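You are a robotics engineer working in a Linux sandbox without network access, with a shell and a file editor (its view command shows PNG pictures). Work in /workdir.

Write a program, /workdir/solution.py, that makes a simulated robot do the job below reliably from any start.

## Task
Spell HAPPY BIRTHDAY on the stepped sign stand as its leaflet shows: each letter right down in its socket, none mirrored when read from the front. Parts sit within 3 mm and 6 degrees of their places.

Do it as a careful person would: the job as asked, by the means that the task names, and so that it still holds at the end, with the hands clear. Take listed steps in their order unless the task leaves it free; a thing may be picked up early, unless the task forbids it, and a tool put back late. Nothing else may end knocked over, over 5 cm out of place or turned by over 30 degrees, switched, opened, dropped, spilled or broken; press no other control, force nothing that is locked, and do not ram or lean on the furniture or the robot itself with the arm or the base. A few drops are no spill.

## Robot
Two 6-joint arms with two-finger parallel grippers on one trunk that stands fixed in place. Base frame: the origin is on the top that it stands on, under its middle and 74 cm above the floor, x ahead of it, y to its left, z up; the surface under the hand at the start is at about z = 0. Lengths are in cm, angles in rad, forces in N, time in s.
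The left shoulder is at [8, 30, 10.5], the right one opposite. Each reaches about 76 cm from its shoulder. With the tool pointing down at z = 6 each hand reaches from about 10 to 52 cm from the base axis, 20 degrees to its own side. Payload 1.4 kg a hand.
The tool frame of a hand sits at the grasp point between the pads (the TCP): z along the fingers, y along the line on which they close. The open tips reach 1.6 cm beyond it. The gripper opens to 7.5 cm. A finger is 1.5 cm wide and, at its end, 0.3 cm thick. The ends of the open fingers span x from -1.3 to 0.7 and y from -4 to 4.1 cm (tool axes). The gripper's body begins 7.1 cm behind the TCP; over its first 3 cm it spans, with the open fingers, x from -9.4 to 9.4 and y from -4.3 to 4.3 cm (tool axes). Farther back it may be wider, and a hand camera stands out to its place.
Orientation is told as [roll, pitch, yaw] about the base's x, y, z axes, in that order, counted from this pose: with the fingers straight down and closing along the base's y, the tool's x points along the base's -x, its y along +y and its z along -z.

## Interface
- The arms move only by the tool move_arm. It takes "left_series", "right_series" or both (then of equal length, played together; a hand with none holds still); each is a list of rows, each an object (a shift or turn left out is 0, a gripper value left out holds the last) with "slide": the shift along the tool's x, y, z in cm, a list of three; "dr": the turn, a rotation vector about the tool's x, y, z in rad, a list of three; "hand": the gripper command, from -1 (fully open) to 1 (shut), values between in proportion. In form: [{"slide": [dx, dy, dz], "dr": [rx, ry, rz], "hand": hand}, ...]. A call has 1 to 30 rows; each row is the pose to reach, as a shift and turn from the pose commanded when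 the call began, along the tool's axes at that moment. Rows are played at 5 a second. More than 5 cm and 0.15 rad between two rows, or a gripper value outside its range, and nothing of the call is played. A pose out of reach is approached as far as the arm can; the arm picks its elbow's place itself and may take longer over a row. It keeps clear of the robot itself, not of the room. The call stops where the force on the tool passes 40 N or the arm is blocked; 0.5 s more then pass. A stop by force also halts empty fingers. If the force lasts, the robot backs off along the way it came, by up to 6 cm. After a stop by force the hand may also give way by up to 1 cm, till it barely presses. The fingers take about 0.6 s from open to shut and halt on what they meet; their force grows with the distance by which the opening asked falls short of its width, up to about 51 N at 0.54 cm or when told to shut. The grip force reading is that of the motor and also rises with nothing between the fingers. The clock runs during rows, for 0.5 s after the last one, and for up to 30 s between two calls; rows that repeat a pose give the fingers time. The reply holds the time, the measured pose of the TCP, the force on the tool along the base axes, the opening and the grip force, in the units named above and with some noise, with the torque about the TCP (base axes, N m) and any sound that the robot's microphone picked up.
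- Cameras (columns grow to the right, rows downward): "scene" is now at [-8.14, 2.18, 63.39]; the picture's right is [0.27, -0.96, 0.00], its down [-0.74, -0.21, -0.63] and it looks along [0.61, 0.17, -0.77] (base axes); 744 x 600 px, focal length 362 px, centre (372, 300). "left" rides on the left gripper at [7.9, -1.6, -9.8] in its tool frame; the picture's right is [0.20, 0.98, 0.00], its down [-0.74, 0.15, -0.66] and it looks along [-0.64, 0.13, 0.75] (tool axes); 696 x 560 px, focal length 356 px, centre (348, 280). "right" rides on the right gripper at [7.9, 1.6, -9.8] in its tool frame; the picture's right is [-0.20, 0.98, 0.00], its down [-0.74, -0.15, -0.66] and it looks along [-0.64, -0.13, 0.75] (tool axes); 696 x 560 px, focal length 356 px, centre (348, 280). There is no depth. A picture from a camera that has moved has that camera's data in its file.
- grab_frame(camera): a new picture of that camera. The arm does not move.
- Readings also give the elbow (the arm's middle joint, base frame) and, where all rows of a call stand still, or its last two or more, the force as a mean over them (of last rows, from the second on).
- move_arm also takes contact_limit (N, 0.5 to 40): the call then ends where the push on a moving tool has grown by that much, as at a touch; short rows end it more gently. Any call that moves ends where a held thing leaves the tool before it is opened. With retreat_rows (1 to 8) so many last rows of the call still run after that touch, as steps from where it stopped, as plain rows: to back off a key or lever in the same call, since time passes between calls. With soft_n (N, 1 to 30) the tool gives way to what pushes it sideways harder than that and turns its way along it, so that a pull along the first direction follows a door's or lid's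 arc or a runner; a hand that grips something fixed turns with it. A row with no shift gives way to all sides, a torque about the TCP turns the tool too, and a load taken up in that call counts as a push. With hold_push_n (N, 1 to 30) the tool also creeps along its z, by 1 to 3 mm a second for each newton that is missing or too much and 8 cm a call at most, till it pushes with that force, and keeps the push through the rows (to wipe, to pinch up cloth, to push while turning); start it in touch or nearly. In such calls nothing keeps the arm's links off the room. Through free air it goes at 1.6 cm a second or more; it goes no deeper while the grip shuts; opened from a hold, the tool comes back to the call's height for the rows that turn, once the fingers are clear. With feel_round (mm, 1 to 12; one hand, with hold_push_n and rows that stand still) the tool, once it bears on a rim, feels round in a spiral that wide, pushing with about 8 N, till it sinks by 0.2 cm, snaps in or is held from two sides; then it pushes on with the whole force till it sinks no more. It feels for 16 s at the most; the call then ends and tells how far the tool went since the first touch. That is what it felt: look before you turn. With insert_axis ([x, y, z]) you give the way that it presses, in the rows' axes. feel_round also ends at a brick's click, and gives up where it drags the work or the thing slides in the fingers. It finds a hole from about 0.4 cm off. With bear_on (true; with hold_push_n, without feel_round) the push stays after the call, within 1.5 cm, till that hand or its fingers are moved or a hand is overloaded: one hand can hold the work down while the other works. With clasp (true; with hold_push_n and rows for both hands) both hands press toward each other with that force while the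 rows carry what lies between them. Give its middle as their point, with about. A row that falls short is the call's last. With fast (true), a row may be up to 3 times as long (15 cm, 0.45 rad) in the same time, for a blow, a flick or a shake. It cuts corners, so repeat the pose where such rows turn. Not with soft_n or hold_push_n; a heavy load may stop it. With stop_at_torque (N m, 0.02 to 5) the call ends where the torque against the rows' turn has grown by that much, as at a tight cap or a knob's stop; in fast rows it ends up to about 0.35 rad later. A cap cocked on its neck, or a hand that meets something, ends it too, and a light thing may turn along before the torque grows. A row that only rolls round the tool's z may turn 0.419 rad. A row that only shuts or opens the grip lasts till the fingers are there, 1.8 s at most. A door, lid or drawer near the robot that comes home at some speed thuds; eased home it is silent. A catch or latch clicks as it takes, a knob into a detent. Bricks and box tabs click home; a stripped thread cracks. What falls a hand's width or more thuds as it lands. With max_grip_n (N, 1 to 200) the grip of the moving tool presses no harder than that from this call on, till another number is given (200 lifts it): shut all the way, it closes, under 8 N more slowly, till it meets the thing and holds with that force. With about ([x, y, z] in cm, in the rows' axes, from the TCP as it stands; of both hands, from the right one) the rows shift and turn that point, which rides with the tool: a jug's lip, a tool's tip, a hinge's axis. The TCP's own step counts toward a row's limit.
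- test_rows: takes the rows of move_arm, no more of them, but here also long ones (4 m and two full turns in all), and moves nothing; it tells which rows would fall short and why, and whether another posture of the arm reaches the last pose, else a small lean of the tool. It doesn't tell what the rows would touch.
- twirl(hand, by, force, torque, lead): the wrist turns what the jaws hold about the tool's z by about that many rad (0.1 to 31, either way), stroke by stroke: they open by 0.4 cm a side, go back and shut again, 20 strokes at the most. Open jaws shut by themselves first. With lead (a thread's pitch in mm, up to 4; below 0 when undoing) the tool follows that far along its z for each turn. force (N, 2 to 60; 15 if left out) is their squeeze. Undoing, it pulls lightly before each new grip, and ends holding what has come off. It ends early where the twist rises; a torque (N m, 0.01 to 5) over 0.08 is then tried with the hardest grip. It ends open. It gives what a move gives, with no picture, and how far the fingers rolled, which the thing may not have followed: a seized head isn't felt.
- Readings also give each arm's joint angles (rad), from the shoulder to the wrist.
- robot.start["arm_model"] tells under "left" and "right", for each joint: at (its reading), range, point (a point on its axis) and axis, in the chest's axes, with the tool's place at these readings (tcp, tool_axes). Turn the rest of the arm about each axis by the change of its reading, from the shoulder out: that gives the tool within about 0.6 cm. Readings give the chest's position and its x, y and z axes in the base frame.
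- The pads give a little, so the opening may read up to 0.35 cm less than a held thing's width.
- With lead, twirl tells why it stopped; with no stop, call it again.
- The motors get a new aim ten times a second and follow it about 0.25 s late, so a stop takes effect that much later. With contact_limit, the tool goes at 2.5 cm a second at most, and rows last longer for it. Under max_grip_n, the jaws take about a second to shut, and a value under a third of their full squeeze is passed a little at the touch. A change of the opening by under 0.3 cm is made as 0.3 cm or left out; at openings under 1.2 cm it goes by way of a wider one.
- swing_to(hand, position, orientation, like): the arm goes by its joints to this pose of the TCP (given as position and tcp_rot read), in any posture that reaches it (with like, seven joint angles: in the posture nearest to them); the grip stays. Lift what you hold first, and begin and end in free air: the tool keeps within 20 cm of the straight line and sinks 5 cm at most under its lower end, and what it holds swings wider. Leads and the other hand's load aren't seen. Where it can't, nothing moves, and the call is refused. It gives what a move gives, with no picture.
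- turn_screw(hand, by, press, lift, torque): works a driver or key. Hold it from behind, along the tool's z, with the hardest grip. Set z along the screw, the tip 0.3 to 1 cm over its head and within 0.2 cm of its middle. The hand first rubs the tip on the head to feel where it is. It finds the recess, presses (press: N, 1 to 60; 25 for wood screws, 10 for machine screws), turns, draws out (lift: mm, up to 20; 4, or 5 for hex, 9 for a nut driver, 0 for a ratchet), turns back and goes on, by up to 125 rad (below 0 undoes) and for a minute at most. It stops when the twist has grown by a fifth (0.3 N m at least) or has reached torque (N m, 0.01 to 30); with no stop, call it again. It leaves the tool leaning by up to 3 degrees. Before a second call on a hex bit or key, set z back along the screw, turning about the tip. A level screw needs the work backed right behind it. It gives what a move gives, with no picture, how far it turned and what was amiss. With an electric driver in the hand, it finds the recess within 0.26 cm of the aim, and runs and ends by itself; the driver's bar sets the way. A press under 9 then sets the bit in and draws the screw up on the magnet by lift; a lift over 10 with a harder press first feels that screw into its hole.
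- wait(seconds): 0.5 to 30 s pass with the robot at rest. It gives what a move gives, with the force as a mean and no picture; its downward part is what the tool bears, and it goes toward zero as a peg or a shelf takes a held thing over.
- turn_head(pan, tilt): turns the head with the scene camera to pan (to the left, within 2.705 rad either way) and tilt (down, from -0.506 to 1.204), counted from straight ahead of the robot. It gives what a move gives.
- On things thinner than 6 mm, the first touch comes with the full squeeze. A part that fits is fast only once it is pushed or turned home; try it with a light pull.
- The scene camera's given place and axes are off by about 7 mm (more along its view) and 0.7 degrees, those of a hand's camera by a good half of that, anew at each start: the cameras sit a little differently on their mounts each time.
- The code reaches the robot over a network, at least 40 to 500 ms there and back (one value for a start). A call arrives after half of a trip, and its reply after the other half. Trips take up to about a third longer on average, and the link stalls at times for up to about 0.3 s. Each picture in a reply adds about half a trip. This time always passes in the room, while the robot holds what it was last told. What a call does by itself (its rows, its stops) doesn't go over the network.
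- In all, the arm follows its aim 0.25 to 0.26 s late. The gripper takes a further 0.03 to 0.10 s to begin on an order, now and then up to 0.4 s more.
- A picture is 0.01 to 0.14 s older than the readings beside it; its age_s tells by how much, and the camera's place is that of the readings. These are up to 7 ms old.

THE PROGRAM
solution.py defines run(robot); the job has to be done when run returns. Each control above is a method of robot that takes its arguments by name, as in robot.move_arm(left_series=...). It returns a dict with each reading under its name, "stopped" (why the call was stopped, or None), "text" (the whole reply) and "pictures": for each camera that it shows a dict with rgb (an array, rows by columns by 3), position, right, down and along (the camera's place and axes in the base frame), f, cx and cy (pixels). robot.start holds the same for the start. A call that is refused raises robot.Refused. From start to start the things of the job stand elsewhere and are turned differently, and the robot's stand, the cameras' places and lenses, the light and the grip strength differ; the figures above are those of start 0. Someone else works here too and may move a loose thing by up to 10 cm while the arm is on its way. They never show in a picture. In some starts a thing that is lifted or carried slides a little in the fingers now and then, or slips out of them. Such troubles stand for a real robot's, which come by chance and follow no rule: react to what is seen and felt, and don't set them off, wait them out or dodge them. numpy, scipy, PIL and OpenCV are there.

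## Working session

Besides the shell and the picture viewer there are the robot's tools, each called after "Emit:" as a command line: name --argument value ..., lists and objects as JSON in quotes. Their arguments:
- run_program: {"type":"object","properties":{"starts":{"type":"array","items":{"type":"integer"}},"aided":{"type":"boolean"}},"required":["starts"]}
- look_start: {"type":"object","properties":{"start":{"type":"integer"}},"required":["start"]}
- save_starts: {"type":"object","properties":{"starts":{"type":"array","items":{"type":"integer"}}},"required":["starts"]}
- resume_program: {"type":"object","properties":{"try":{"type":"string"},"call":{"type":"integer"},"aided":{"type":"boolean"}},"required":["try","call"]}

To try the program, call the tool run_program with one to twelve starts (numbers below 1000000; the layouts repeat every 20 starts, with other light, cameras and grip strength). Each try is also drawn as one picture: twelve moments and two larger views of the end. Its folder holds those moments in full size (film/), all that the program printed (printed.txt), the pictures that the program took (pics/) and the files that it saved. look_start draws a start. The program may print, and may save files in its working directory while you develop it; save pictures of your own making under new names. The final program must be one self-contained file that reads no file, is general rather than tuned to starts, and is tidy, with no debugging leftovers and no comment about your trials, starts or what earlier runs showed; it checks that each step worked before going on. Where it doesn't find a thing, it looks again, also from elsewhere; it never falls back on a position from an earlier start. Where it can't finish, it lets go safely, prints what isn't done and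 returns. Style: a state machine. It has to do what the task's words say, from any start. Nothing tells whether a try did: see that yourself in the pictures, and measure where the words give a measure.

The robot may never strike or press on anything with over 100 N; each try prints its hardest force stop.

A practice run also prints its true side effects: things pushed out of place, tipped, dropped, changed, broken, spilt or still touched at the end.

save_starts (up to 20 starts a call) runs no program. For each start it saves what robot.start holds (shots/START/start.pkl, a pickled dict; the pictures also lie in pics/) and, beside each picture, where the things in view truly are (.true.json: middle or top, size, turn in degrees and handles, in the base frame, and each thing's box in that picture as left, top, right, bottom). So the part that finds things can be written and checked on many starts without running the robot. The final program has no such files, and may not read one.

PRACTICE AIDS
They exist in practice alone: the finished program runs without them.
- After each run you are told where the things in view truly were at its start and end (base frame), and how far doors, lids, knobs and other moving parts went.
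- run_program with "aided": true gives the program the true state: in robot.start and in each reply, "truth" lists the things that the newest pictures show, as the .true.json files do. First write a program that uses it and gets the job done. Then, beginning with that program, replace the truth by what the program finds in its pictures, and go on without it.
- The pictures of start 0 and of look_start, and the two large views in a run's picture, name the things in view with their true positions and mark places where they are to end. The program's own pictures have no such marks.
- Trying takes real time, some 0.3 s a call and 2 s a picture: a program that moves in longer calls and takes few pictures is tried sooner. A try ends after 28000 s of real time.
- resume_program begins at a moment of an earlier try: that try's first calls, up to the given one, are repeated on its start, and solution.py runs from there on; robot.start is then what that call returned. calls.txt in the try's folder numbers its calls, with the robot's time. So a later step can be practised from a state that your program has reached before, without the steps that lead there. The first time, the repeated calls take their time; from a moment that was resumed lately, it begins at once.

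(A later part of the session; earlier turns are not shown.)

```bash
cd /workdir; cat src/s6_finding.py
```

```text
# ---------------------------------------------------------------- finding the things

GOOD, FAIR, POOR = 0.75, 0.58, 0.35     # qualities of fit: enough to recognise a letter, to confirm it, to doubt it
SURE = 0.15                             # lead from which it is known which side of a letter is the front


def blobs(mask, least):
    """Pixel coordinates of each patch of the mask that has at least that many."""
    count, parts, stats, _ = cv2.connectedComponentsWithStats(mask)
    for index in range(1, count):
        left, top, width, height, area = stats[index]
        if area >= least:
            yield np.argwhere(parts[top:top + height, left:left + width] == index)[:, ::-1] + [left, top]


def letters_in(stand, seats):
    return [Body(LETTERS[SEATS[number][0]], stand @ SEATS[number][1]) for number in seats]


def find_stand(view, seats=(), last=None):
    """The stand in a picture from afar, or None. It has letters in those seats, and is near its last pose."""
    def fit_from(guess, reaches=(8, 6, 4, 3, 3), others=()):
        return fit_pose(STAND, guess, [view], [3, 3, 0.5, 0.02, 0.02, 0.3], reaches, others)

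    fits = []
    for pixels in blobs(cv2.morphologyEx(view.mask('wood'), cv2.MORPH_OPEN, np.ones((3, 3))), 600):
        points = view.at_height(pixels, 3.5)[:, :2]
        if np.linalg.norm(np.median(points, axis=0) - (0 if last is None else last[:2, 3])) > (80 if last is None else 18):
            continue
        middle, sides, angle = cv2.minAreaRect(points.astype(np.float32))
        if not 20 < max(sides) < 50:
            continue
        yaw = math.radians(angle + (90 if sides[1] > sides[0] else 0))
        for half, back, aslant in itertools.product((0, math.pi), (-4, -2, 0, 2, 4), (-0.1, 0, 0.1)):
            fits.append(fit_from(on_table(*middle, yaw + half + aslant) @ shift(back * Y)))
    if not fits:
        return None
    rough = max(fits, key=lambda fit: fit.hits).pose
    for aside, back in itertools.product((-PITCH, -PITCH / 2, 0, PITCH / 2, PITCH), (-1.5, 0, 1.5)):
        fits.append(fit_from(on_table(*rough[:2, 3], heading(rough)) @ shift([aside, back, 0])))
    best = max((fit_from(fit.pose, (3, 3), letters_in(fit.pose, seats))
                for fit in sorted(fits, key=lambda fit: fit.hits)[-8:]), key=lambda fit: fit.hits)
    return best if best.hits > 150 - 7 * len(seats) and best.share > 0.55 - 0.015 * len(seats) else None


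def confirm_stand(view, stand, seats, others):
    """How the stand fits at a pose; None if it fits better when shifted by whole sockets, which look alike."""
    kept, *shifted = (fit_pose(STAND, pose, [view], [0.1, 0.1, 0.1, 0.003, 0.003, 0.005], (3, 3),
                               letters_in(pose, seats) + others)
                      for pose in (stand @ shift(count * PITCH * X) for count in (0, -1, 1, -2, 2)))
    note('  confirm', kept.sought, kept.hits, max(fit.hits for fit in shifted))
    return kept if max(fit.hits for fit in shifted) < 1.08 * kept.hits + 12 else None


def cover_wood(view, stand):
    """The pose of the stand, turned round the camera until its outline covers the wood in the picture."""
    def cover(vectors):
        pixels = view.project(view.eye + rays @ Rotation.from_rotvec(-vectors).as_matrix())
        return cv2.remap(evidence, pixels.astype(np.float32), None, cv2.INTER_NEAREST).sum(1)

    evidence = np.where(view.mask('wood'), 1, -1 * (view.value > DARK)).astype(np.float32)
    rays = 30 * view.rays(np.mgrid[-150:view.size[0] + 150:12, -150:view.size[1] + 150:12].reshape(2, -1).T)
    rays = rays[np.isfinite(Body(STAND, stand).cast(view.eye, view.eye + rays))]
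    if not len(rays):
        return stand
    ticks = np.linspace(-0.24, 0.24, 25)
    turns = np.array(list(itertools.product(ticks, ticks, ticks[::3]))) @ view.pose[:3, :3].T
    covers = np.concatenate([cover(batch) for batch in np.array_split(turns, 100)])
    return turn_about(view.eye, turns[covers.argmax()]) @ stand


def sight_stand(view, stand):
    """Fit the stand in a hand's picture, or None. The camera may point well off, and the sockets look alike."""
    def best_fit(guesses):
        return max((fit_pose(STAND, guess, [view], np.repeat([1.5, 0.06], 3), (24, 16, 10, 6, 4, 3, 3),
                             pivot=shift(place(inverse(guess), view.eye))) for guess in guesses), key=lambda fit: fit.hits)

    covering = cover_wood(view, stand)
    best = best_fit([stand, *(covering @ shift(step) for step in (0 * X, -PITCH / 3 * X, PITCH / 3 * X, -0.8 * Y, 0.8 * Y))])
    best = best_fit([best.pose @ shift(aside * X) for aside in (-PITCH, 0, PITCH)])
    return best if best.hits > 120 and best.share > 0.6 else None


def find_leaflet(view, guess):
    """The card behind the stand: the pose at which its outline has paper inside and less light outside."""
    half, _, ridge, height = LEAFLET_SIZE
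    up = unit(np.array([0, ridge, height]))
    foot = np.linspace(-half, half, 40)[:, None] * X
    rise = np.linspace(1, math.hypot(ridge, height), 20)[:, None] * up
    outline = np.vstack([foot, foot + rise[-1], rise - half * X, rise + half * X])
    outward = np.repeat([-up, up, -X, X], [40, 40, 20, 20], axis=0)
    best = guess
    for span, margin in (([10, 5, 0.2], 0.7), ([1.5, 1, 0.04], 0.3)):
        poses = np.array([best @ on_table(*step) for step in itertools.product(*np.linspace(-1, 1, 15) * np.c_[span])])
        sides = [np.einsum('nij,kj->nki', poses[:, :3, :3], outline + way * margin * outward) + poses[:, None, :3, 3]
                 for way in (-1, 1)]
        inner, outer = (cv2.remap(view.value, view.project(side).astype(np.float32), None, cv2.INTER_LINEAR) for side in sides)
        best = poses[(np.clip(inner - outer, -0.15, 0.15) * (outer > 0.7)).mean(1).argmax()]
    return best


class Patch:
    """What a view tells about one colour round a point: 1 where it is, -1 where not, 0 where hidden."""

    DENSITY = 9.0   # pixels per cm

    def __init__(self, view, kind, point, radius, others):
        self.view, (self.glyph, self.foot) = view, LETTERS[kind].solids
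        self.scale = self.DENSITY * view.depth(point) / view.focal
        self.size = int(2 * radius * self.DENSITY)
        self.origin = view.project(point) - self.size / 2 / self.scale
        ticks = np.arange(self.size) / self.scale
        pixels = (np.stack(np.meshgrid(ticks, ticks), -1) + self.origin).astype(np.float32)
        own, hue, saturation = (cv2.remap(layer, pixels, None, cv2.INTER_NEAREST)
                                for layer in (view.mask(kind), view.hue, view.saturation))
        coarse = pixels[::2, ::2]
        points = view.eye + view.rays(coarse.reshape(-1, 2)) * (view.depth(point) - 1.0)
        clear = view.shows(points, others, border=0).reshape(coarse.shape[:2]).astype(np.uint8)
        clear = cv2.erode(cv2.resize(clear, own.shape, interpolation=cv2.INTER_NEAREST), np.ones((3, 3))) > 0
        coloured = (saturation > 0.4) & ((hue < 23) | (hue > 36) | (saturation > 0.72))
        self.evidence = (clear * np.where(own > 0, 1, np.where(coloured, -0.3, -1))).astype(np.float32)

    def draw(self, pose):
        """Where the colour of a letter at that pose shows."""
        canvas, layers = np.zeros((self.size, self.size), np.uint8), [(self.glyph.pieces, 1)]
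        if (self.view.eye - pose[:3, 3]) @ pose[:3, 2] < FOOT[2]:
            layers.append((self.foot.corners[None], 0))
        for pieces, colour in layers:
            for piece in ((self.view.project(place(pose, pieces)) - self.origin) * self.scale * 16).astype(np.int32):
                cv2.fillConvexPoly(canvas, cv2.convexHull(piece), colour, cv2.LINE_8, 4)
        return canvas

    def slide(self, pose):
        """Shift a pose over the table to where its outline covers the colour best; with that cover."""
        canvas = self.draw(pose)
        left, top, width, height = cv2.boundingRect(canvas)
        if width == 0:
            return 0.0, pose
        cover = cv2.matchTemplate(self.evidence, canvas[top:top + height, left:left + width].astype(np.float32), cv2.TM_CCORR)
        _, best, _, corner = cv2.minMaxLoc(cover)
        middle = place(pose, 3 * Z)
        moved = self.view.at_height(self.view.project(middle) + np.subtract(corner, (left, top)) / self.scale, middle[2])
        return best, shift(moved - middle) @ pose

    def overlap(self, pose):
        """Agreement of the glyph's outline with the colour (0 to 1), and the share of it that is in sight."""
        canvas = self.draw(pose)
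        inside, near = canvas > 0, cv2.dilate(canvas, np.ones((11, 11))) > 0
        core = cv2.erode(canvas, np.ones((3, 3))) > 0
        both = (inside & (self.evidence > 0)).sum()
        wrong = -self.evidence[core & (self.evidence < 0)].sum() + (near & ~inside & (self.evidence > 0)).sum()
        return both / max(both + wrong, 1), (self.evidence[inside] != 0).sum() / max(inside.sum(), 1)


@dataclass(eq=False)
class Letter(Body):
    kind: str = ''
    quality: float = 0.0    # how well it fitted the picture, 0 to 1
    lead: float = 0.0       # by how much better than when turned round
    range: float = 99.0     # how far off the camera was
    cover: float = 0.0      # how well its outline agreed with the colour, where that could be seen

    @property
    def upright(self):
        return self.pose[2, 2] > 0.97

    def resting(self):
        """The pose, set exactly on the table if the letter nearly rests there."""
        for rest in RESTS[self.kind]:
            flat = self.pose @ inverse(rest)
            if flat[2, 2] > 0.985 and flat[2, 3] < 0.6:
                return on_table(*flat[:2, 3], heading(flat)) @ rest
        return self.pose

    def update(self, seen):
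        """Take over a new sighting, unless an earlier one from much nearer agrees with it."""
        length, angle = difference(self.kind, seen.pose, self.pose)
        if seen.range < 1.3 * self.range or length > 0.03 * seen.range or angle > 0.8:
            self.pose, self.range, self.quality = seen.pose, seen.range, seen.quality
        self.lead = seen.lead


def judge(view, kind, guess, others, spread=(1, 1, 0.15, 0.008, 0.008, 0.3), reaches=(8, 5, 3, 3)):
    """Fit a letter from a guess at its pose, and tell how well it fits. The spread is in the table's axes."""
    level = shift(place(guess, 2.5 * Z))
    shape, own = LETTERS[kind], inverse(guess) @ level
    fit = fit_pose(shape, guess, [view], spread, reaches, others, [kind], pivot=own)
    letter = Letter(shape, fit.pose, kind)
    overlap, in_sight = Patch(view, kind, letter.middle, 4.5, others).overlap(fit.pose)
    letter.range = float(np.linalg.norm(letter.middle - view.eye))
    letter.quality = overlap * (0.5 + 0.5 * fit.share) * min(1, in_sight / 0.6)
    letter.cover = overlap * min(1, in_sight / 0.3)
    return letter


def with_lead(found):
    """The best of several fits of a letter, with its lead over those that are turned otherwise."""
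    best = max(found, key=lambda letter: letter.quality)
    rivals = [letter.quality for letter in found if difference(best.kind, letter.pose, best.pose)[1] > 0.8]
    best.lead = best.quality - max(rivals, default=0)
    return best


def match_letter(view, kind, pixels, others, rests):
    """The letter that explains a patch of colour best, among the given ways of resting on the table."""
    height = np.mean([place(rest, 3 * Z)[2] for rest in rests])
    point = view.at_height(pixels.mean(0), height)
    extent = np.ptp(pixels, axis=0).max() * view.depth(point) / view.focal
    patch = Patch(view, kind, point, np.clip(extent / 2 + 2.5, 5, 8), others)
    tries = []
    for rest, yaw in itertools.product(rests, np.arange(0, 2 * math.pi, math.pi / 12)):
        pose = turn(yaw * Z) @ rest
        tries.append(patch.slide(shift((point - place(pose, 3 * Z)) * [1, 1, 0]) @ pose))
    found = []
    for _, pose in sorted(tries, key=lambda each: -each[0]):
        if all(difference(kind, pose, other.pose)[1] > 0.4 for other in found):
            found.append(judge(view, kind, pose, others))
        if len(found) == 3:
            break
    best = max(found, key=lambda letter: letter.quality)
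    if kind in ONE_WAY:
        found.append(judge(view, kind, patch.slide(best.pose @ turn(math.pi * Z))[1], others))
    return with_lead(found)


def match_upright(view, kind, pixels, others):
    """The letter that stands on the table at a patch of colour, or None. The I glows more than the D."""
    glow = np.median((view.saturation + 0.25 * view.value)[pixels[:, 1], pixels[:, 0]])
    if kind in 'ID' and (kind == 'I') != (glow > 0.95):
        return None
    letter = match_letter(view, kind, pixels, others, RESTS[kind][:1])
    if GOOD < letter.quality < 0.95 and letter.range < 45:
        if letter.quality < match_letter(view, kind, pixels, others, RESTS[kind][1:]).quality - 0.03:
            return None
    return letter if letter.quality > GOOD else None


def match_fallen(patches, kind, guess, others):
    """The letter near a point, in any pose, that best explains a patch of colour in each of several views."""
    shape, views = LETTERS[kind], [view for view, _ in patches]
    rays = unit(np.array([view.rays(pixels.mean(0)) for view, pixels in patches]))
    across = np.eye(3) - rays[:, :, None] * rays[:, None]
    pull = np.einsum('nij,nj->i', across, [view.eye - guess for view in views])
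    point = guess + np.linalg.solve(across.sum(0) + 0.01 * np.eye(3), pull)
    windows, middle = [Patch(view, kind, point, 5, others) for view in views], shift(3.1 * Z)

    def fit_from(pose):
        fit = fit_pose(shape, pose, views, np.repeat([1, 0.3], 3), (12, 8, 5, 3, 3), others, pivot=middle)
        overlap = np.mean([window.overlap(fit.pose)[0] for window in windows])
        return Letter(shape, fit.pose, kind, overlap * (0.7 + 0.3 * fit.share), range=float(np.linalg.norm(point - views[0].eye)))

    poses = [shift(point) @ turn(vector) @ inverse(middle) for vector in Rotation.random(2500, 0).as_rotvec()]
    poses.sort(key=lambda pose: -sum(window.slide(pose)[0] for window in windows))
    found = [fit_from(pose) for pose in poses[:24]]
    found.append(fit_from(max(found, key=lambda letter: letter.quality).pose @ turn(math.pi * Z)))
    best = with_lead(found)
    best.quality = np.mean([judge(view, kind, best.pose, others, np.repeat([0.3, 0.03], 3)).quality for view in views])
    return best


def in_sight(view, letter, others, share=0.65):
    """Whether most of a letter should show in the view."""
    glyph = letter.shape.solids[0]
    marks = np.vstack([np.insert(glyph.segments.mean(1), 1, 0, axis=1), glyph.bounds.corners])
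    return view.shows(place(letter.pose, marks), others).mean() > share


def find_again(view, letter, others):
    """A known letter where it was, or close by. Doubt about its front is weighed anew."""
    patch = Patch(view, letter.kind, letter.middle, 5.5, others)

    def near(pose):
        return max((judge(view, letter.kind, guess, others) for guess in (pose, patch.slide(pose)[1])),
                   key=lambda each: each.quality)

    seen = near(letter.resting())
    seen.lead = letter.lead
    if letter.kind in ONE_WAY and letter.lead < 2 * SURE and letter.upright:
        turned = near(letter.resting() @ turn(math.pi * Z))
        lead = letter.lead + seen.quality - turned.quality
        seen = seen if lead >= 0 else turned
        seen.lead = abs(lead)
    return seen


def likenesses(kind, pose):
    """The poses in which a letter looks the same as in this one."""
    return [pose] if kind in ONE_WAY else [pose, pose @ turn(math.pi * Z)]


def difference(kind, pose, other):
    """Distance of the middles and angle between two poses of a letter."""
    middle = shift(2.5 * Z)
    return min((gap(like @ middle, other @ middle) for like in likenesses(kind, pose)), key=lambda pair: pair[1])


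def find_hold(view, letter, tool, hold, others, lifted):
    """How the tool holds a letter, given how it should. Once lifted, the letter may have slid down."""
    def fit_from(twist, spread, reaches=(6, 4, 3, 3)):
        guess = level @ from_twist(twist) @ inverse(level) @ pose
        return fit_pose(letter.shape, guess, [view], spread, reaches, others, pivot=inverse(pose) @ level, prior=pose)

    pose, level = tool @ inverse(hold), level_frame(tool)
    kept = fit_from(np.zeros(6), [0.06, 0.1, 0.05, 0.015, 0.01, 0.015])
    if lifted:
        fits = [fit_from([0, 0, -drop, 0, lean, 0], [0.08, 0.1, 0.5, 0.01, 0.05, 0.01])
                for drop, lean in itertools.product((0.3, 0.6, 0.9, 1.3), (-0.12, 0, 0.12))]
        fits = [fit for fit in fits if fit.pose[2, 3] < pose[2, 3] and fit.hits > 1.15 * kept.hits + 5]
    else:
        fits = [fit_from([aside, 0, 0, 0, 0, 0], [0.5, 0.15, 0.06, 0.02, 0.01, 0.02], (9, 6, 4, 3, 3))
                for aside in (-0.7, -0.35, 0, 0.35, 0.7)]
    best = max([kept, *fits], key=lambda fit: fit.hits)
    note('  hold', kept.hits, best.hits, best.sought, twist_between(pose, best.pose), 'MOVED' if best is not kept and lifted else '')
    return inverse(best.pose) @ tool


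def colour_patches(view, bodies):
    """Kind, pixels and place of each patch of a letter's colour and size that none of the bodies explains."""
    taken = np.zeros(view.hue.shape, np.uint8)
    for letter in bodies + view.screens:
        if isinstance(letter, Letter) and view.depth(letter.middle) > 4:
            for piece in view.project(place(letter.pose, letter.shape.solids[0].pieces)).astype(np.int32):
                cv2.fillConvexPoly(taken, cv2.convexHull(piece), 1)
    free = 1 - cv2.dilate(taken, np.ones((5, 5)))
    stand, leaflet = (next(body for body in bodies if body.shape is shape) for shape in (STAND, LEAFLET))
    for kind in LETTERS:
        for pixels in blobs(view.mask(kind) & free, 40):
            point = view.at_height(pixels.mean(0), 2.5)
            if not view.shows(point[None], [stand])[0] and (part := stand.cast(view.eye, point[None])[0]) < 1:
                point = view.eye + part * (point - view.eye) - 1.5 * unit(point - view.eye)
            area = len(pixels) * (view.depth(point) / view.focal) ** 2
            near = np.linalg.norm(point - view.eye) < 85 and np.linalg.norm(point - stand.middle) < 55
            if near and 2.0 < area < 45 and view.shows(point[None], [leaflet])[0]:
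                yield kind, pixels, point
```

```bash
cd /workdir; cat src/s7_planning.py
```

```text
# ---------------------------------------------------------------- planning

# The strips beside the work and behind it, from the stand's first place, are left to whatever else is kept there.
OUTSKIRTS = Shape([box([43, 9, 0], [90, 40, 28]), box([-90, 9, 0], [-46, 40, 28])])
LETTER_HEIGHT = HIGH + STROKE
LETTER_BALLS = np.array([(x, y, z, 0) for x in (-1.6, 0, 1.6) for y in (-1, 0, 1) for z in (0, 1)]
                        + [(x, 0, z, 0.7) for x in (-0.8, 0.8) for z in (1.7, 3, 4.4)])
SIGHT_LINE = turn(0.4 * X)      # from a hand's camera to the middle of the picture above the fingers
PARKED = np.array([-1.0, -0.35, 0.95, 1.35, math.pi / 2, 0.0])
FAR_AWAY = shift(300 * X)       # for things that have not been found yet
DETOUR = 2.0                    # cost of setting a letter down and taking it anew


@dataclass(eq=False)
class Grip:
    """A way of holding a letter."""
    hold: np.ndarray        # pose of the tool in the letter's frame
    width: float            # of the letter between the pads
    cost: float
    skew: np.ndarray = field(default_factory=lambda: np.eye(4))     # how the closing fingers turn the letter

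    @property
    def wide(self):
        """Opening with which the fingers come down round the letter, and let it go."""
        return round(self.width + 1.5 + 2.5 * gap(np.eye(4), self.skew)[1], 1)

    def matches(self, opening):
        return 0.6 * self.width < opening < self.width + 0.4


def make_grips(by_faces, heights, leans, pad, cost, back=0.0):
    """Grips on the faces of the glyph or on the ends of the foot, from either side.

    The point pad (tool x, z) lies at those heights on the letter's axis, or by back short of it.
    The leans, in degrees, lower the camera's side.
    """
    grips = []
    for height, half, lean in itertools.product(heights, (0, math.pi), np.radians(leans)):
        hold = (turn((half + (0 if by_faces else math.pi / 2)) * Z) @ shift([-back * math.sin(lean), 0, height])
                @ turn(-lean * Y) @ DOWN @ shift([-pad[0], 0, -pad[1]]))
        if not by_faces and abs(lean) < 0.7:
            tips = place(hold, np.array([(x, 0, z) for x, z in (FINGER_FRONT[0], FINGER_BACK[0])]))
            hold = shift((0.25 - tips[:, 2].min()) * Z) @ hold
        grips.append(Grip(hold, 2 * (HALF_THICK if by_faces else FOOT[0]), cost + 0.3 * (height > 3.5) + min(2.5 * (lean - 0.2) ** 2, 1)))
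    return grips


FACE_GRIPS = make_grips(True, (3.4, 3.9), (-20, -10, 0, 10, 20, 28, 36), (-0.3, 0), 0)
FOOT_GRIPS = make_grips(False, (0.6,), (-28, -14, 0, 14, 26, 36), (0, 1.2), 1)
# For letters that have fallen over, or stand where the hand can only get at them aslant.
ODD_GRIPS = (make_grips(True, (2.6, 3.9), (-90, -70, -58, -48, -40, -30, 44, 52, 60, 70, 90), (-0.3, 0.7), 1)
             + make_grips(False, (0.8,), (-140, -110, -95, -80, -66, -58, -51, 51, 58, 66, 80, 95, 110, 140), (-0.3, 1.2), 1, 0.35)
             + [replace(grip, cost=grip.cost + 1.5, skew=turn_about(3.9 * Z, skew))
                for grip in make_grips(True, (3.9,), (-36, -18, 0, 18, 36, 50), (-0.3, 0), 0)
                for skew in itertools.product((-0.25, 0, 0.25), [0], (-0.35, 0, 0.35)) if any(skew)])
# Tilts about an edge of the foot from which a letter that is let go drops back upright.
TILTS = [np.eye(4)] + [turn_about(way * edge, way * tilt) for way in (-1, 1)
                       for edge, tilt in ((-FOOT[1] * Y, 0.26 * X), (FOOT[0] * X, 0.2 * Y), (FOOT[0] * X, 0.4 * Y))]


@dataclass
class Station:
    """Poses of the tool from a letter, or its place, up to the gate in free air."""
    way: list
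    cost: float

    @property
    def gate(self):
        return self.way[-1]


@dataclass
class Errand:
    """One letter taken by one arm to a seat, or to a spot on the table if seat is None."""
    letter: Letter
    arm: Arm
    grip: Grip
    target: np.ndarray      # pose of the letter in the stand's frame
    seat: int
    cost: float
    tilt: np.ndarray = field(default_factory=lambda: np.eye(4))     # with which it is let go


def cheapest(errands):
    return min((errand for errand in errands if errand), key=lambda errand: errand.cost, default=None)


def spread_out(postures, count):
    """So many of the postures: a middling one, and then those that differ most."""
    chosen = []
    while len(chosen) < min(count, len(postures)):
        apart = cdist(postures, chosen).min(1) if chosen else -np.linalg.norm(postures - np.median(postures, axis=0), axis=1)
        chosen.append(postures[apart.argmax()])
    return chosen


class Room:
    """What is known to stand on the table, and where the arms can go among it."""

    def __init__(self, arms):
        self.arms = arms
        self.working = []       # the arms that are calibrated
        self.stand = Body(STAND, FAR_AWAY)
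        self.leaflet = Body(LEAFLET, FAR_AWAY)
        self.home = FAR_AWAY    # where the stand was first found
        self.wary = False       # whether to keep clear of letters that may be on the stand unseen
        self.slack = 0.0        # by how much the hands may come closer to things, where there is no other way
        self.loose = []         # letters that are not in their sockets and not in a hand
        self.seated = {}        # the others, by the number of their seat
        self.failures = Counter()   # by arm and grip, since the last success
        self.random = np.random.default_rng(0)

    def set_stand(self, pose):
        pose = on_table(*pose[:2, 3], heading(pose))
        for letter in self.seated.values():
            letter.pose = pose @ inverse(self.stand.pose) @ letter.pose
        self.stand.pose = pose

    def seat(self, number):
        return self.stand.pose @ SEATS[number][1]

    def bodies(self, but=None):
        return [body for body in (self.stand, self.leaflet, *self.seated.values(), *self.loose) if body is not but]

    def missing(self):
        kinds = [kind for number, (kind, _) in enumerate(SEATS) if number not in self.seated]
        for letter in self.loose:
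            if letter.kind in kinds:
                kinds.remove(letter.kind)
        return kinds

    def clearance(self, arm, postures, opening, hold=None, but=None, floor=0.0):
        """Free space round the arm, and round a letter held in that way, for each posture."""
        tools, points = arm.frames(np.reshape(postures, (-1, 6)))
        balls = hand_balls(arm.side, round(opening, 1))
        if hold is not None:
            balls = np.vstack([balls, place_balls(inverse(hold), LETTER_BALLS)])
        links, link_radii = link_balls(points)
        hand = np.einsum('nij,kj->nki', tools[:, :3, :3], balls[:, :3]) + tools[:, None, :3, 3]
        centres, radii = np.concatenate([hand, links], 1), np.concatenate([balls[:, 3], link_radii])
        free = centres[..., 2] - radii
        free[:, :len(balls)] -= floor
        obstacles = [(Body(OUTSKIRTS, self.home), 0)]
        if self.wary:
            obstacles.append((Body(STAND, shift((LETTER_HEIGHT - 2) * Z) @ self.stand.pose), 0))
        obstacles += [(body, 1.2 if body is self.leaflet else 0.007 * getattr(body, 'range', 0)) for body in self.bodies(but)]
        for body, doubt in obstacles:
            near = np.linalg.norm(centres - body.middle, axis=2) - radii < body.shape.radius + 6
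            if near.any():
                free[near] = np.minimum(free[near], body.distance(centres[near]) - radii[near.nonzero()[1]] - doubt)
        own = self_clearance(hand, balls[:, 3], points, arm.base)
        least = np.minimum(free.min(1) - (0 if arm in self.working else 2), np.maximum(0.4 * own, own - 1.0))
        for other in self.arms:
            if other is not arm:
                tool, joints = other.frames(other.posture if floor else PARKED)
                theirs = np.vstack([link_balls(joints)[0], place(tool, np.array([[0, 0, -2], [-7, 0, -8], [7, 0, -10], [-4, 0, -12]]))])
                apart = cdist(centres.reshape(-1, 3), theirs) - np.minimum(5.5 + 0.5 * np.arange(len(theirs)), 8)
                least = np.minimum(least, (apart.min(1).reshape(free.shape) - radii).min(1))
        return least

    def station(self, arm, pose, grip, but=None, least=0.08):
        """The way between free air and a letter at that pose, held by that grip; None if there is none."""
        way = arm.way_up(pose @ grip.hold)
        if len(way) < 4:
            return None
        postures = np.array([arm.aim(tool) for tool in way])
        if abs(np.diff(postures, axis=0)).max() > 0.5:
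            return None
        tight = min(self.clearance(arm, postures[:-1], width, but=but).min() for width in (grip.width, grip.wide))
        least = min(least, 0.08 - self.slack) if least < 0.1 else least
        if tight < least or self.clearance(arm, postures[-1], grip.wide, grip.hold, but)[0] < least + 0.4:
            return None
        faults = (2 * (0.7 - tight), 3 * (0.25 - leeway(postures[0])), 5 * (BEND + 0.6 - postures[1, 2]),
                  gap(way[0], way[-1])[1], 10 * gap(pose @ grip.hold, way[1])[1], len(RISES) - len(way), self.failures[arm, grip])
        return Station(way, np.maximum(faults, 0).sum())

    def pickups(self, letter, grips, but):
        """Each arm and grip by which a letter can be taken where it is, cheapest first."""
        stations = [(arm, grip, self.station(arm, letter.pose @ grip.skew, grip, but))
                    for arm, grip in itertools.product(self.working, grips)]
        return sorted(((arm, grip, grip.cost + station.cost) for arm, grip, station in stations if station),
                      key=lambda each: each[2])

    def deliveries(self, letter, number):
        """Each way of putting a letter into a seat, wherever it comes from."""
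        errands = []
        for arm, grip, target in itertools.product(self.working, FACE_GRIPS, likenesses(letter.kind, SEATS[number][1])):
            station = self.station(arm, self.stand.pose @ target, grip, letter)
            if station:
                hidden = number - 1 in self.seated and SEATS[number - 1][1][2, 3] == target[2, 3] and (target @ grip.hold)[0, 0] < 0
                errands.append(Errand(letter, arm, grip, target, number, grip.cost + 1.5 * station.cost + 0.4 * hidden))
        return sorted(errands, key=lambda errand: errand.cost)

    def spots(self, letter, count=600):
        """Poses on free parts of the table, in the stand's frame, at which a letter could be left."""
        others = np.array([other.middle[:2] for other in self.loose if other is not letter] + [[6, 30], [6, -30], [0, 0]])
        spacing = np.append(np.full(len(others) - 3, 7.0), [16, 16, 15])
        for x, y, yaw in self.random.uniform([-34, -25, 0], [34, 4, 2 * math.pi], (count, 3)):
            pose = self.home @ on_table(x, y, yaw)
            spot = inverse(self.stand.pose) @ pose
            if (spot[1, 3] < -11 or abs(spot[0, 3]) > 23) and (np.linalg.norm(others - pose[:2, 3], axis=1) > spacing).all():
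                yield spot

    def relay(self, letter, pickups, lying=False, onward=None, least=0.08):
        """An errand to a spot on the table; onward tells the cost of going on from a pose, or None if it can't."""
        rests = [(rest, TILTS[0]) for rest in RESTS[letter.kind][1:5]] if lying else [(np.eye(4), tilt) for tilt in TILTS]
        ways = []
        for (arm, grip, cost), (rest, tilt) in itertools.product(pickups, rests):
            balls = hand_balls(arm.side, grip.wide)
            above = (place(rest @ tilt @ grip.hold, balls[:, :3])[:, 2] - balls[:, 3]).min()
            if above > min(least, 0.08):
                ways.append((cost + 4 * gap(TILTS[0], tilt)[1] + 2 * max(0.7 - above, 0), arm, grip, rest, tilt))
        ways.sort(key=lambda way: way[0])
        errands = []
        for spot in self.spots(letter):
            for cost, arm, grip, rest, tilt in ways[:12]:
                station = self.station(arm, self.stand.pose @ spot @ rest @ tilt, grip, letter, least)
                if station:
                    further = onward(self.stand.pose @ spot @ rest) if onward else 0.0
                    if further is not None:
                        errands.append(Errand(letter, arm, grip, spot @ rest, None, DETOUR + cost + station.cost + further, tilt))
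                    break
            if len(errands) == 8:
                break
        return cheapest(errands)

    def plan(self, letter, number):
        """The first errand on a letter's way to its seat, or None."""
        def cost_to_seat(pose):
            stations = ((errand, self.station(errand.arm, pose, errand.grip, letter, least=0.6)) for errand in deliveries[:16])
            return next((errand.cost + station.cost for errand, station in stations if station), None)

        def cost_to_raise(pose):
            steep = [grip for grip in ODD_GRIPS if 0.5 < -grip.hold[2, 2] < 0.7 and grip.wide < grip.width + 1.6]
            return next((cost for _, _, cost in self.pickups(replace(letter, pose=pose), steep, letter)), None)

        deliveries = self.deliveries(letter, number)
        if not deliveries:
            return None
        pickups = self.pickups(letter, FACE_GRIPS + FOOT_GRIPS, letter)
        direct = cheapest(replace(errand, cost=errand.cost + cost - grip.cost) for errand in deliveries
                          for arm, grip, cost in pickups if errand.arm is arm and errand.grip is grip)
        if direct and direct.cost < deliveries[0].cost + DETOUR:
            return direct
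        if not pickups or pickups[0][2] > 2:
            pickups += self.pickups(letter, ODD_GRIPS, letter)
        best = cheapest([direct, self.relay(letter, pickups, onward=cost_to_seat)])
        if best is None and letter.upright:
            best = self.relay(letter, pickups)
        return best or self.relay(letter, pickups, lying=True, onward=cost_to_raise)

    def make_room(self, point, reach=14, but=None):
        """An errand that takes the nearest letter that can be taken away from a point, or None."""
        near = [(np.linalg.norm(letter.middle - point), letter) for letter in self.loose if letter is not but]
        for distance, letter in sorted(near, key=lambda pair: pair[0]):
            if distance < reach:
                pickups = self.pickups(letter, FACE_GRIPS + FOOT_GRIPS + ODD_GRIPS, letter)
                errand = self.relay(letter, pickups, not letter.upright,
                                    lambda pose: 0.0 if np.linalg.norm(pose[:3, 3] - point) > 16 else None)
                if errand:
                    return errand
        return None

    def route(self, arm, goal, opening, hold=None):
        """Postures to sweep through, on a way to the goal that keeps clear of everything and above the letters."""
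        start = arm.command
        ends = arm.frames(np.array([start, goal]))[0][:, :3, 3]
        room = self.clearance(arm, [start, goal], opening, hold, floor=LETTER_HEIGHT)

        def is_free(way, wanted):
            for first, second in zip(way, way[1:]):
                postures = np.linspace(first, second, int(abs(second - first).max() / 0.035) + 3)
                away = np.linalg.norm(arm.frames(postures)[0][:, None, :3, 3] - ends, axis=2)
                needed = np.minimum(wanted, (room - 0.1 + 0.15 * np.maximum(away - 1, 0)).min(1))
                if (self.clearance(arm, postures, opening, hold, floor=LETTER_HEIGHT) < needed).any():
                    return False
            return True

        lifts = [np.array([0, -back, fold, 0, 0, 0]) for back, fold in ((0.12, 0), (0.25, 0), (0.4, 0.15), (0.7, 0.3))]
        detours = [[]] + [[(start + goal) / 2 + 1.3 * lift] for lift in lifts[:2]]
        detours += [[start + first, goal + second] for first, second in itertools.product(lifts, repeat=2)]
        for _ in range(120):
            parts = np.sort(self.random.random(2))
            detours.append([start + part * (goal - start) + self.random.normal([0, -0.35, 0, 0, 0, 0], 0.3) for part in parts])
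        for wanted in (2.0, 1.0):
            for detour in detours:
                detour = [np.clip(via, LOWEST + 0.1, HIGHEST - 0.1) for via in detour]
                if is_free([start, *detour, goal], wanted):
                    return [*detour, goal]
        raise Halted('no free way')

    def viewpoints(self, arm, target, distances, least=3.0, slants=(0.3, 0.6, 0.9)):
        """Postures, with that much free space round the arm, in which its camera looks at the target."""
        postures, back = [], inverse(arm.mount @ SIGHT_LINE)
        for bearing, slant, roll in itertools.product(np.arange(12) * math.pi / 6, slants, np.arange(8) * math.pi / 4):
            sight = shift(target) @ turn(bearing * Z) @ turn((math.pi - slant) * X) @ turn(roll * Z)
            postures += [arm.aim(sight @ shift(-distance * Z) @ back, 0.12) for distance in distances]
        postures = np.array([posture for posture in postures if posture is not None]).reshape(-1, 6)
        if len(postures):
            postures = postures[arm.frames(postures)[0][:, 2, 3] > 6 + least]
        return postures[self.clearance(arm, postures, FULL_OPENING) > least] if len(postures) else postures
```

```bash
cd /workdir; sed -n 1,300p src/s8_job.py
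```

```text
# ---------------------------------------------------------------- the job

SUNK = 0.25         # a letter that stands less high than this over its seat is in its socket
PRESS = 1.0         # how far below the seat the soft arm is sent, to press a letter home
# Places round the aim, along and across the pads, at which a letter is pressed down until it sinks.
PROBES = ((0, 0), (-0.2, 0), (0.2, 0), (0, 0.2), (0, -0.2), (-0.3, 0.2), (0.3, -0.2), (-0.3, -0.2), (0.3, 0.2))
GRIP_HEIGHT = 3.4   # of the TCP over the sole of a letter that is held by its faces
PATIENCE = 30       # errands and setbacks allowed for each letter
# Places round the stand, in its frame, at which the hands look for letters.
SEARCH_SPOTS = ((-28, -12), (-30, 4), (-14, -22), (28, -12), (30, 6), (0, -16), (14, -22), (-38, -20), (-40, -4),
                (40, -8), (0, 0), (-14, 8), (14, 8), (0, -30), (30, -26), (-28, -30), (-34, 16), (34, 18))
HEAD_TURNS = tuple((pan, tilt) for tilt in (0.9, 0.7) for pan in (0.0, 0.5, -0.5))


class Moved(Exception):
    """The stand is not where it was."""


class Job:
    """The state machine. Each state is a method that returns the next state, or None at the end."""

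    def __init__(self, robot):
        self.robot = robot
        self.arms = [Arm(robot, side) for side in SIDES]
        self.room = Room(self.arms)
        self.head_grey = table_colour([robot.start['pictures']['scene']], np.s_[250:500:4, 150:600:4])
        self.head_error, self.head_turns = np.eye(4), itertools.cycle(HEAD_TURNS)
        self.hints = []             # kind and place of what may be a letter
        self.search_due, self.review_due = True, False
        self.errand = None
        self.held = None            # the grip, as measured, while a letter is in the hand
        self.misses = {arm: [np.zeros(2)] for arm in self.arms}     # where letters sank, from where they were aimed
        self.calibrated = False
        self.stand_is_sure = False  # the head has seen it in the open since the last letter was let go
        self.patience, self.record = PATIENCE, 0
        self.given_up = False

    def run(self):
        state, ways_out = self.prepare, iter((self.give_up, self.abandon, self.report))
        while state:
            try:
                state = state()
            except Halted as trouble:
                note('halted in', state.__name__, trouble)
                self.setback()
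                state = self.recover
            except Moved:
                note('moved in', state.__name__)
                state = self.locate
            if self.patience <= 0 and state:
                state, self.patience = next(ways_out), PATIENCE / 2

    # ------------------------------------------------------------ moving and looking

    def setback(self):
        self.patience -= 2
        if self.errand:
            self.room.failures[self.errand.arm, self.errand.grip] += 1

    def holds(self, arm):
        return self.held is not None and self.errand.arm is arm

    def travel(self, arm, posture, opening=None):
        """Bring an arm to a posture through free air, with the other one out of the way."""
        self.check_stand()
        self.park(*(other for other in self.arms if other is not arm))
        self.follow(arm, posture, opening)

    def park(self, *arms):
        for arm in arms:
            if abs(arm.posture - PARKED).max() > 0.1:
                self.follow(arm, PARKED)

    def follow(self, arm, posture, opening=None):
        if not arm.in_step:
            arm.get_in_step()
        for via in self.room.route(arm, posture, max(opening or 0, arm.opening), self.held.hold if self.holds(arm) else None):
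            arm.sweep(via, opening)

    def look_from_head(self):
        picture = self.robot.grab_frame(camera='scene')['pictures']['scene']
        pose = from_axes([picture['right'], picture['down'], picture['along']], picture['position'])
        return View(picture, self.head_grey, pose @ self.head_error, [body for arm in self.arms for body in arm.bodies()])

    def true_head(self, view, seen):
        """Correct the pose of the head's camera, which shows the stand there, so that it shows it where it is."""
        pose = self.room.stand.pose @ inverse(seen) @ view.pose
        self.head_error, view.pose = self.head_error @ inverse(view.pose) @ pose, pose

    def check_stand(self):
        """Make sure from the head, as far as the arms let it see, that the stand has not been moved."""
        room, view = self.room, self.look_from_head()
        kept = confirm_stand(view, room.stand.pose, room.seated, room.loose)
        if kept is None:
            raise Moved
        note('  head', kept.sought, kept.share, gap(kept.pose, room.stand.pose)[0])
        if kept.share < 0.7:
            found = find_stand(view, room.seated, room.stand.pose)
            note('  head found', found and (found.hits, kept.hits, gap(found.pose, room.stand.pose)))
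            if found and found.hits > 1.1 * kept.hits and not is_near(found.pose, room.stand.pose, 0.5, 0.03):
                raise Moved

    def look_at(self, target, distances, rate, **options):
        """Take a picture of a point from the side that is rated lowest, from farther off if need be; or None."""
        for scale in (1, 1.6):
            choices = []
            for arm in self.room.working:
                for posture in self.room.viewpoints(arm, target, scale * np.array(distances), **options):
                    eye = arm.camera(posture)[:3, 3]
                    if all(body.cast(eye, target[None])[0] > 1 - 3 / np.linalg.norm(target - eye) for body in self.room.bodies()):
                        choices.append((0.15 * np.linalg.norm(posture - arm.posture) + rate(unit(eye - target)), arm, posture))
            for _, arm, posture in sorted(choices, key=lambda choice: choice[0])[:3]:
                with contextlib.suppress(Halted):
                    self.travel(arm, posture, FULL_OPENING)
                    return arm.look()
        return None

    def look_at_hold(self, lifted=True):
        """Take a picture with the hand that holds a letter, and measure how it holds it."""
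        arm, letter = self.errand.arm, self.errand.letter
        if not self.held.matches(arm.opening):
            raise Halted('the letter has left the fingers')
        view = arm.look()
        hold = find_hold(view, letter, arm.tool(), self.held.hold, self.room.bodies(), lifted)
        self.held = replace(self.held, hold=hold)
        letter.pose = arm.tool() @ inverse(hold)
        view.screens.append(letter)
        return view

    def stand_in(self, view, number):
        """The pose of the stand by a hand's picture, made to fit best at that socket. It must not have been moved."""
        room = self.room
        fit = fit_pose(STAND, room.stand.pose, [view], [0.3, 0.3, 0.3, 0.004, 0.004, 0.01], (8, 6, 4, 4),
                       room.bodies(but=room.stand), pivot=np.eye(4) if number is None else SEATS[number][1])
        note('  stand', fit.sought, fit.share, gap(fit.pose, room.stand.pose)[0])
        if fit.sought <= 120:
            self.check_stand()
        elif not self.stand_is_sure:
            if fit.share < (0.3 if number is None else 0.45) or not confirm_stand(view, fit.pose, room.seated, room.loose):
                raise Moved
        return fit.pose

    def observe(self, view, wanted=None):
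        """Bring the list of loose letters up to date with a picture. Returns those that it shows."""
        room, shown, doubted = self.room, [], []
        for letter in list(room.loose):
            others = room.bodies(but=letter)
            if in_sight(view, letter, others, 0.2 if letter is wanted else 0.65):
                again = find_again(view, letter, others)
                if again.quality > FAIR or letter is wanted and again.cover > 0.7 and is_near(again.pose, letter.pose, 0.6, 0.15):
                    letter.update(again)
                    shown.append(letter)
                elif again.quality > POOR or again.range > 60:
                    doubted.append(letter)
                else:
                    note('gone', letter.kind, letter.middle, again.quality, again.range)
                    room.loose.remove(letter)
                    self.search_due = True
        for kind, pixels, point in colour_patches(view, [body for body in room.bodies() if body not in doubted]):
            letter = match_upright(view, kind, pixels, [body for body in room.bodies() if body not in doubted]) if point[2] < 2.6 else None
            if letter and room.stand.distance(place(letter.pose, LETTER_BALLS[:, :3])).min() > -0.3:
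                note('new', kind, letter.middle, letter.upright, letter.quality, letter.range)
                room.loose.append(letter)
                shown.append(letter)
            else:
                self.hints.append((kind, point))
        for pair in itertools.combinations(room.loose, 2):
            if np.linalg.norm(pair[0].middle - pair[1].middle) < 2:
                double = min(pair, key=lambda letter: (letter in shown, letter.quality))
                room.loose = [letter for letter in room.loose if letter is not double]
        return [letter for letter in shown if letter in room.loose]

    def examine(self, kind, point):
        """Look at a patch of colour from several sides, until it is known as a letter, however it lies, or as none."""
        room, views, patches = self.room, [], []
        missing = room.missing().count(kind)
        for _ in range(4):
            view = self.look_at(point, (22, 28), lambda way: 3 * max((way @ unit(each.eye - point) for each in views), default=0))
            if view is None:
                break
            self.observe(view)
            near = [(np.linalg.norm(there - point), pixels, there) for each, pixels, there in colour_patches(view, room.bodies())
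                    if each == kind and np.linalg.norm(there - point) < 7]
            if room.missing().count(kind) < missing or not (near or patches):
                break
            views.append(view)
            if near:
                _, pixels, point = min(near, key=lambda each: each[0])
                patches.append((view, pixels))
            if len(patches) >= 3 or len(patches) == 2 and len(views) == 4:
                letter = match_fallen(patches, kind, point, room.bodies())
                note('examine', kind, len(views), len(patches), letter.middle, letter.quality, letter.lead, letter.pose[2, :3])
                if letter.quality > GOOD:
                    room.loose.append(letter)
                    break

    def look_at_seat(self, view, number):
        """The letter that was put in a seat as a picture shows it, and whether it is right down and reads right."""
        room = self.room
        letter = room.seated[number]
        seat, others = self.stand_in(view, number) @ inverse(room.stand.pose) @ letter.pose, room.bodies(but=letter)
        tries = [judge(view, letter.kind, shift(rise * Z) @ seat @ turn(yaw * Z), others, (0.08, 0.08, 0.4, 0.03, 0.03, 0.03))
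                 for rise, yaw in ((0, 0), (0.7, 0), (0, math.pi * (letter.kind in ONE_WAY)))]
        seen = max(tries, key=lambda each: each.quality)
        error = twist_between(seat, seen.pose)
        note('  seat', number, letter.kind, [round(float(t.quality), 2) for t in tries], error)
        return seen, seen.quality > FAIR and error[2] < SUNK and np.linalg.norm(error[3:]) < 0.1

    def face_seats(self, numbers):
        """Look at seats from the front; a letter that is not as it should be counts as loose again."""
        room, unseen = self.room, list(numbers)
        while unseen:
            view = self.look_at(room.seated[unseen[0]].middle, (22, 26, 30), lambda way: 3 * way @ room.stand.pose[:3, 1], slants=(0.7, 0.9, 1.1))
            if view is None:
                raise Halted('the sign cannot be seen from the front')
            shown = [number for number in unseen if in_sight(view, room.seated[number], room.bodies(room.seated[number]), 0.8)
                     and np.linalg.norm(room.seated[number].middle - room.seated[unseen[0]].middle) < 11]
            for number in shown or unseen[:1]:
                unseen.remove(number)
                seen, right = self.look_at_seat(view, number)
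                if not right:
                    del room.seated[number]
                    self.hints.append((seen.kind, seen.middle))
                    self.search_due = True
                    if seen.quality > GOOD:
                        seen.lead = 2 * SURE
                        room.loose.append(seen)

    def next_seat(self):
        return next((number for number in range(len(SEATS)) if number not in self.room.seated), None)

    # ------------------------------------------------------------ states

    def prepare(self):
        """Draw both arms back, and find the stand and its leaflet from the head."""
        for arm in self.arms:
            arm.get_in_step()
            arm.sweep(np.append(arm.posture[0], PARKED[1:]), FULL_OPENING)
            arm.sweep(PARKED)
        return self.locate

    def locate(self):
        """Find the stand from the head. The letters in it are taken to have gone along."""
        room = self.room
        self.patience -= 2
        last = room.stand.pose if self.calibrated else None
        fit = last is not None and find_stand(self.look_from_head(), room.seated, last)
        if fit:
            room.set_stand(fit.pose)
        self.free_hand()
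        self.park(*self.arms)
        view = self.look_from_head()
        fit = find_stand(view, room.seated, last)
        if fit is None:
            return self.turn_head
        note('locate', fit.hits, fit.share, twist_between(room.stand.pose, fit.pose))
        room.set_stand(fit.pose)
        self.true_head(view, fit.pose)
        if room.home is FAR_AWAY:
            room.home, room.leaflet.pose = room.stand.pose, find_leaflet(view, room.stand.pose @ shift(9.2 * Y))
        if not self.calibrated:
            return self.calibrate
        self.stand_is_sure = True
        self.observe(view)
        if self.held:
            return self.divert if self.errand.seat is None else self.carry
        return self.choose

    def turn_head(self):
        """Look for the stand in another direction."""
        pan, tilt = next(self.head_turns)
        self.robot.turn_head(pan=pan, tilt=tilt)
        return self.locate

    def calibrate(self):
        """Look at the stand with each hand from many sides, to learn where the hands truly are."""
        room, rough, shots = self.room, self.room.stand.pose, []
        for arm in self.arms:
            arm.set_errors(np.zeros(len(ERROR_SPREAD)))
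            chosen = spread_out(np.vstack([room.viewpoints(arm, place(rough, np.array([aside, 0, 4])), (26, 34))
                                           for aside in (-5, 5)]), 8)
            while chosen:
                posture = chosen.pop(int(np.linalg.norm(chosen - arm.posture, axis=1).argmin()))
                with contextlib.suppress(Halted):
                    self.travel(arm, posture)
                    shots.append((arm, *arm.shoot()))
            arm.grey = table_colour([picture for each, picture, _ in shots if each is arm] or [self.robot.start['pictures'][arm.side]])
        self.park(*self.arms)
        self.check_stand()
        for _ in range(2):
            views = [(arm, posture, arm.make_view(picture, posture)) for arm, picture, posture in shots]
            sightings = [Sighting(*each, fit) for each in views if (fit := sight_stand(each[2], room.stand.pose))]
            stand, sightings = calibrate(sightings, room.stand.pose)
            room.set_stand(stand)
        room.working = [arm for arm in self.arms if sum(each.arm is arm for each in sightings) >= 4]
        note('calibration', len(shots), len(sightings), len(room.working), gap(rough, stand))
        if not room.working:
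            raise Halted('the hands do not see the stand')
```

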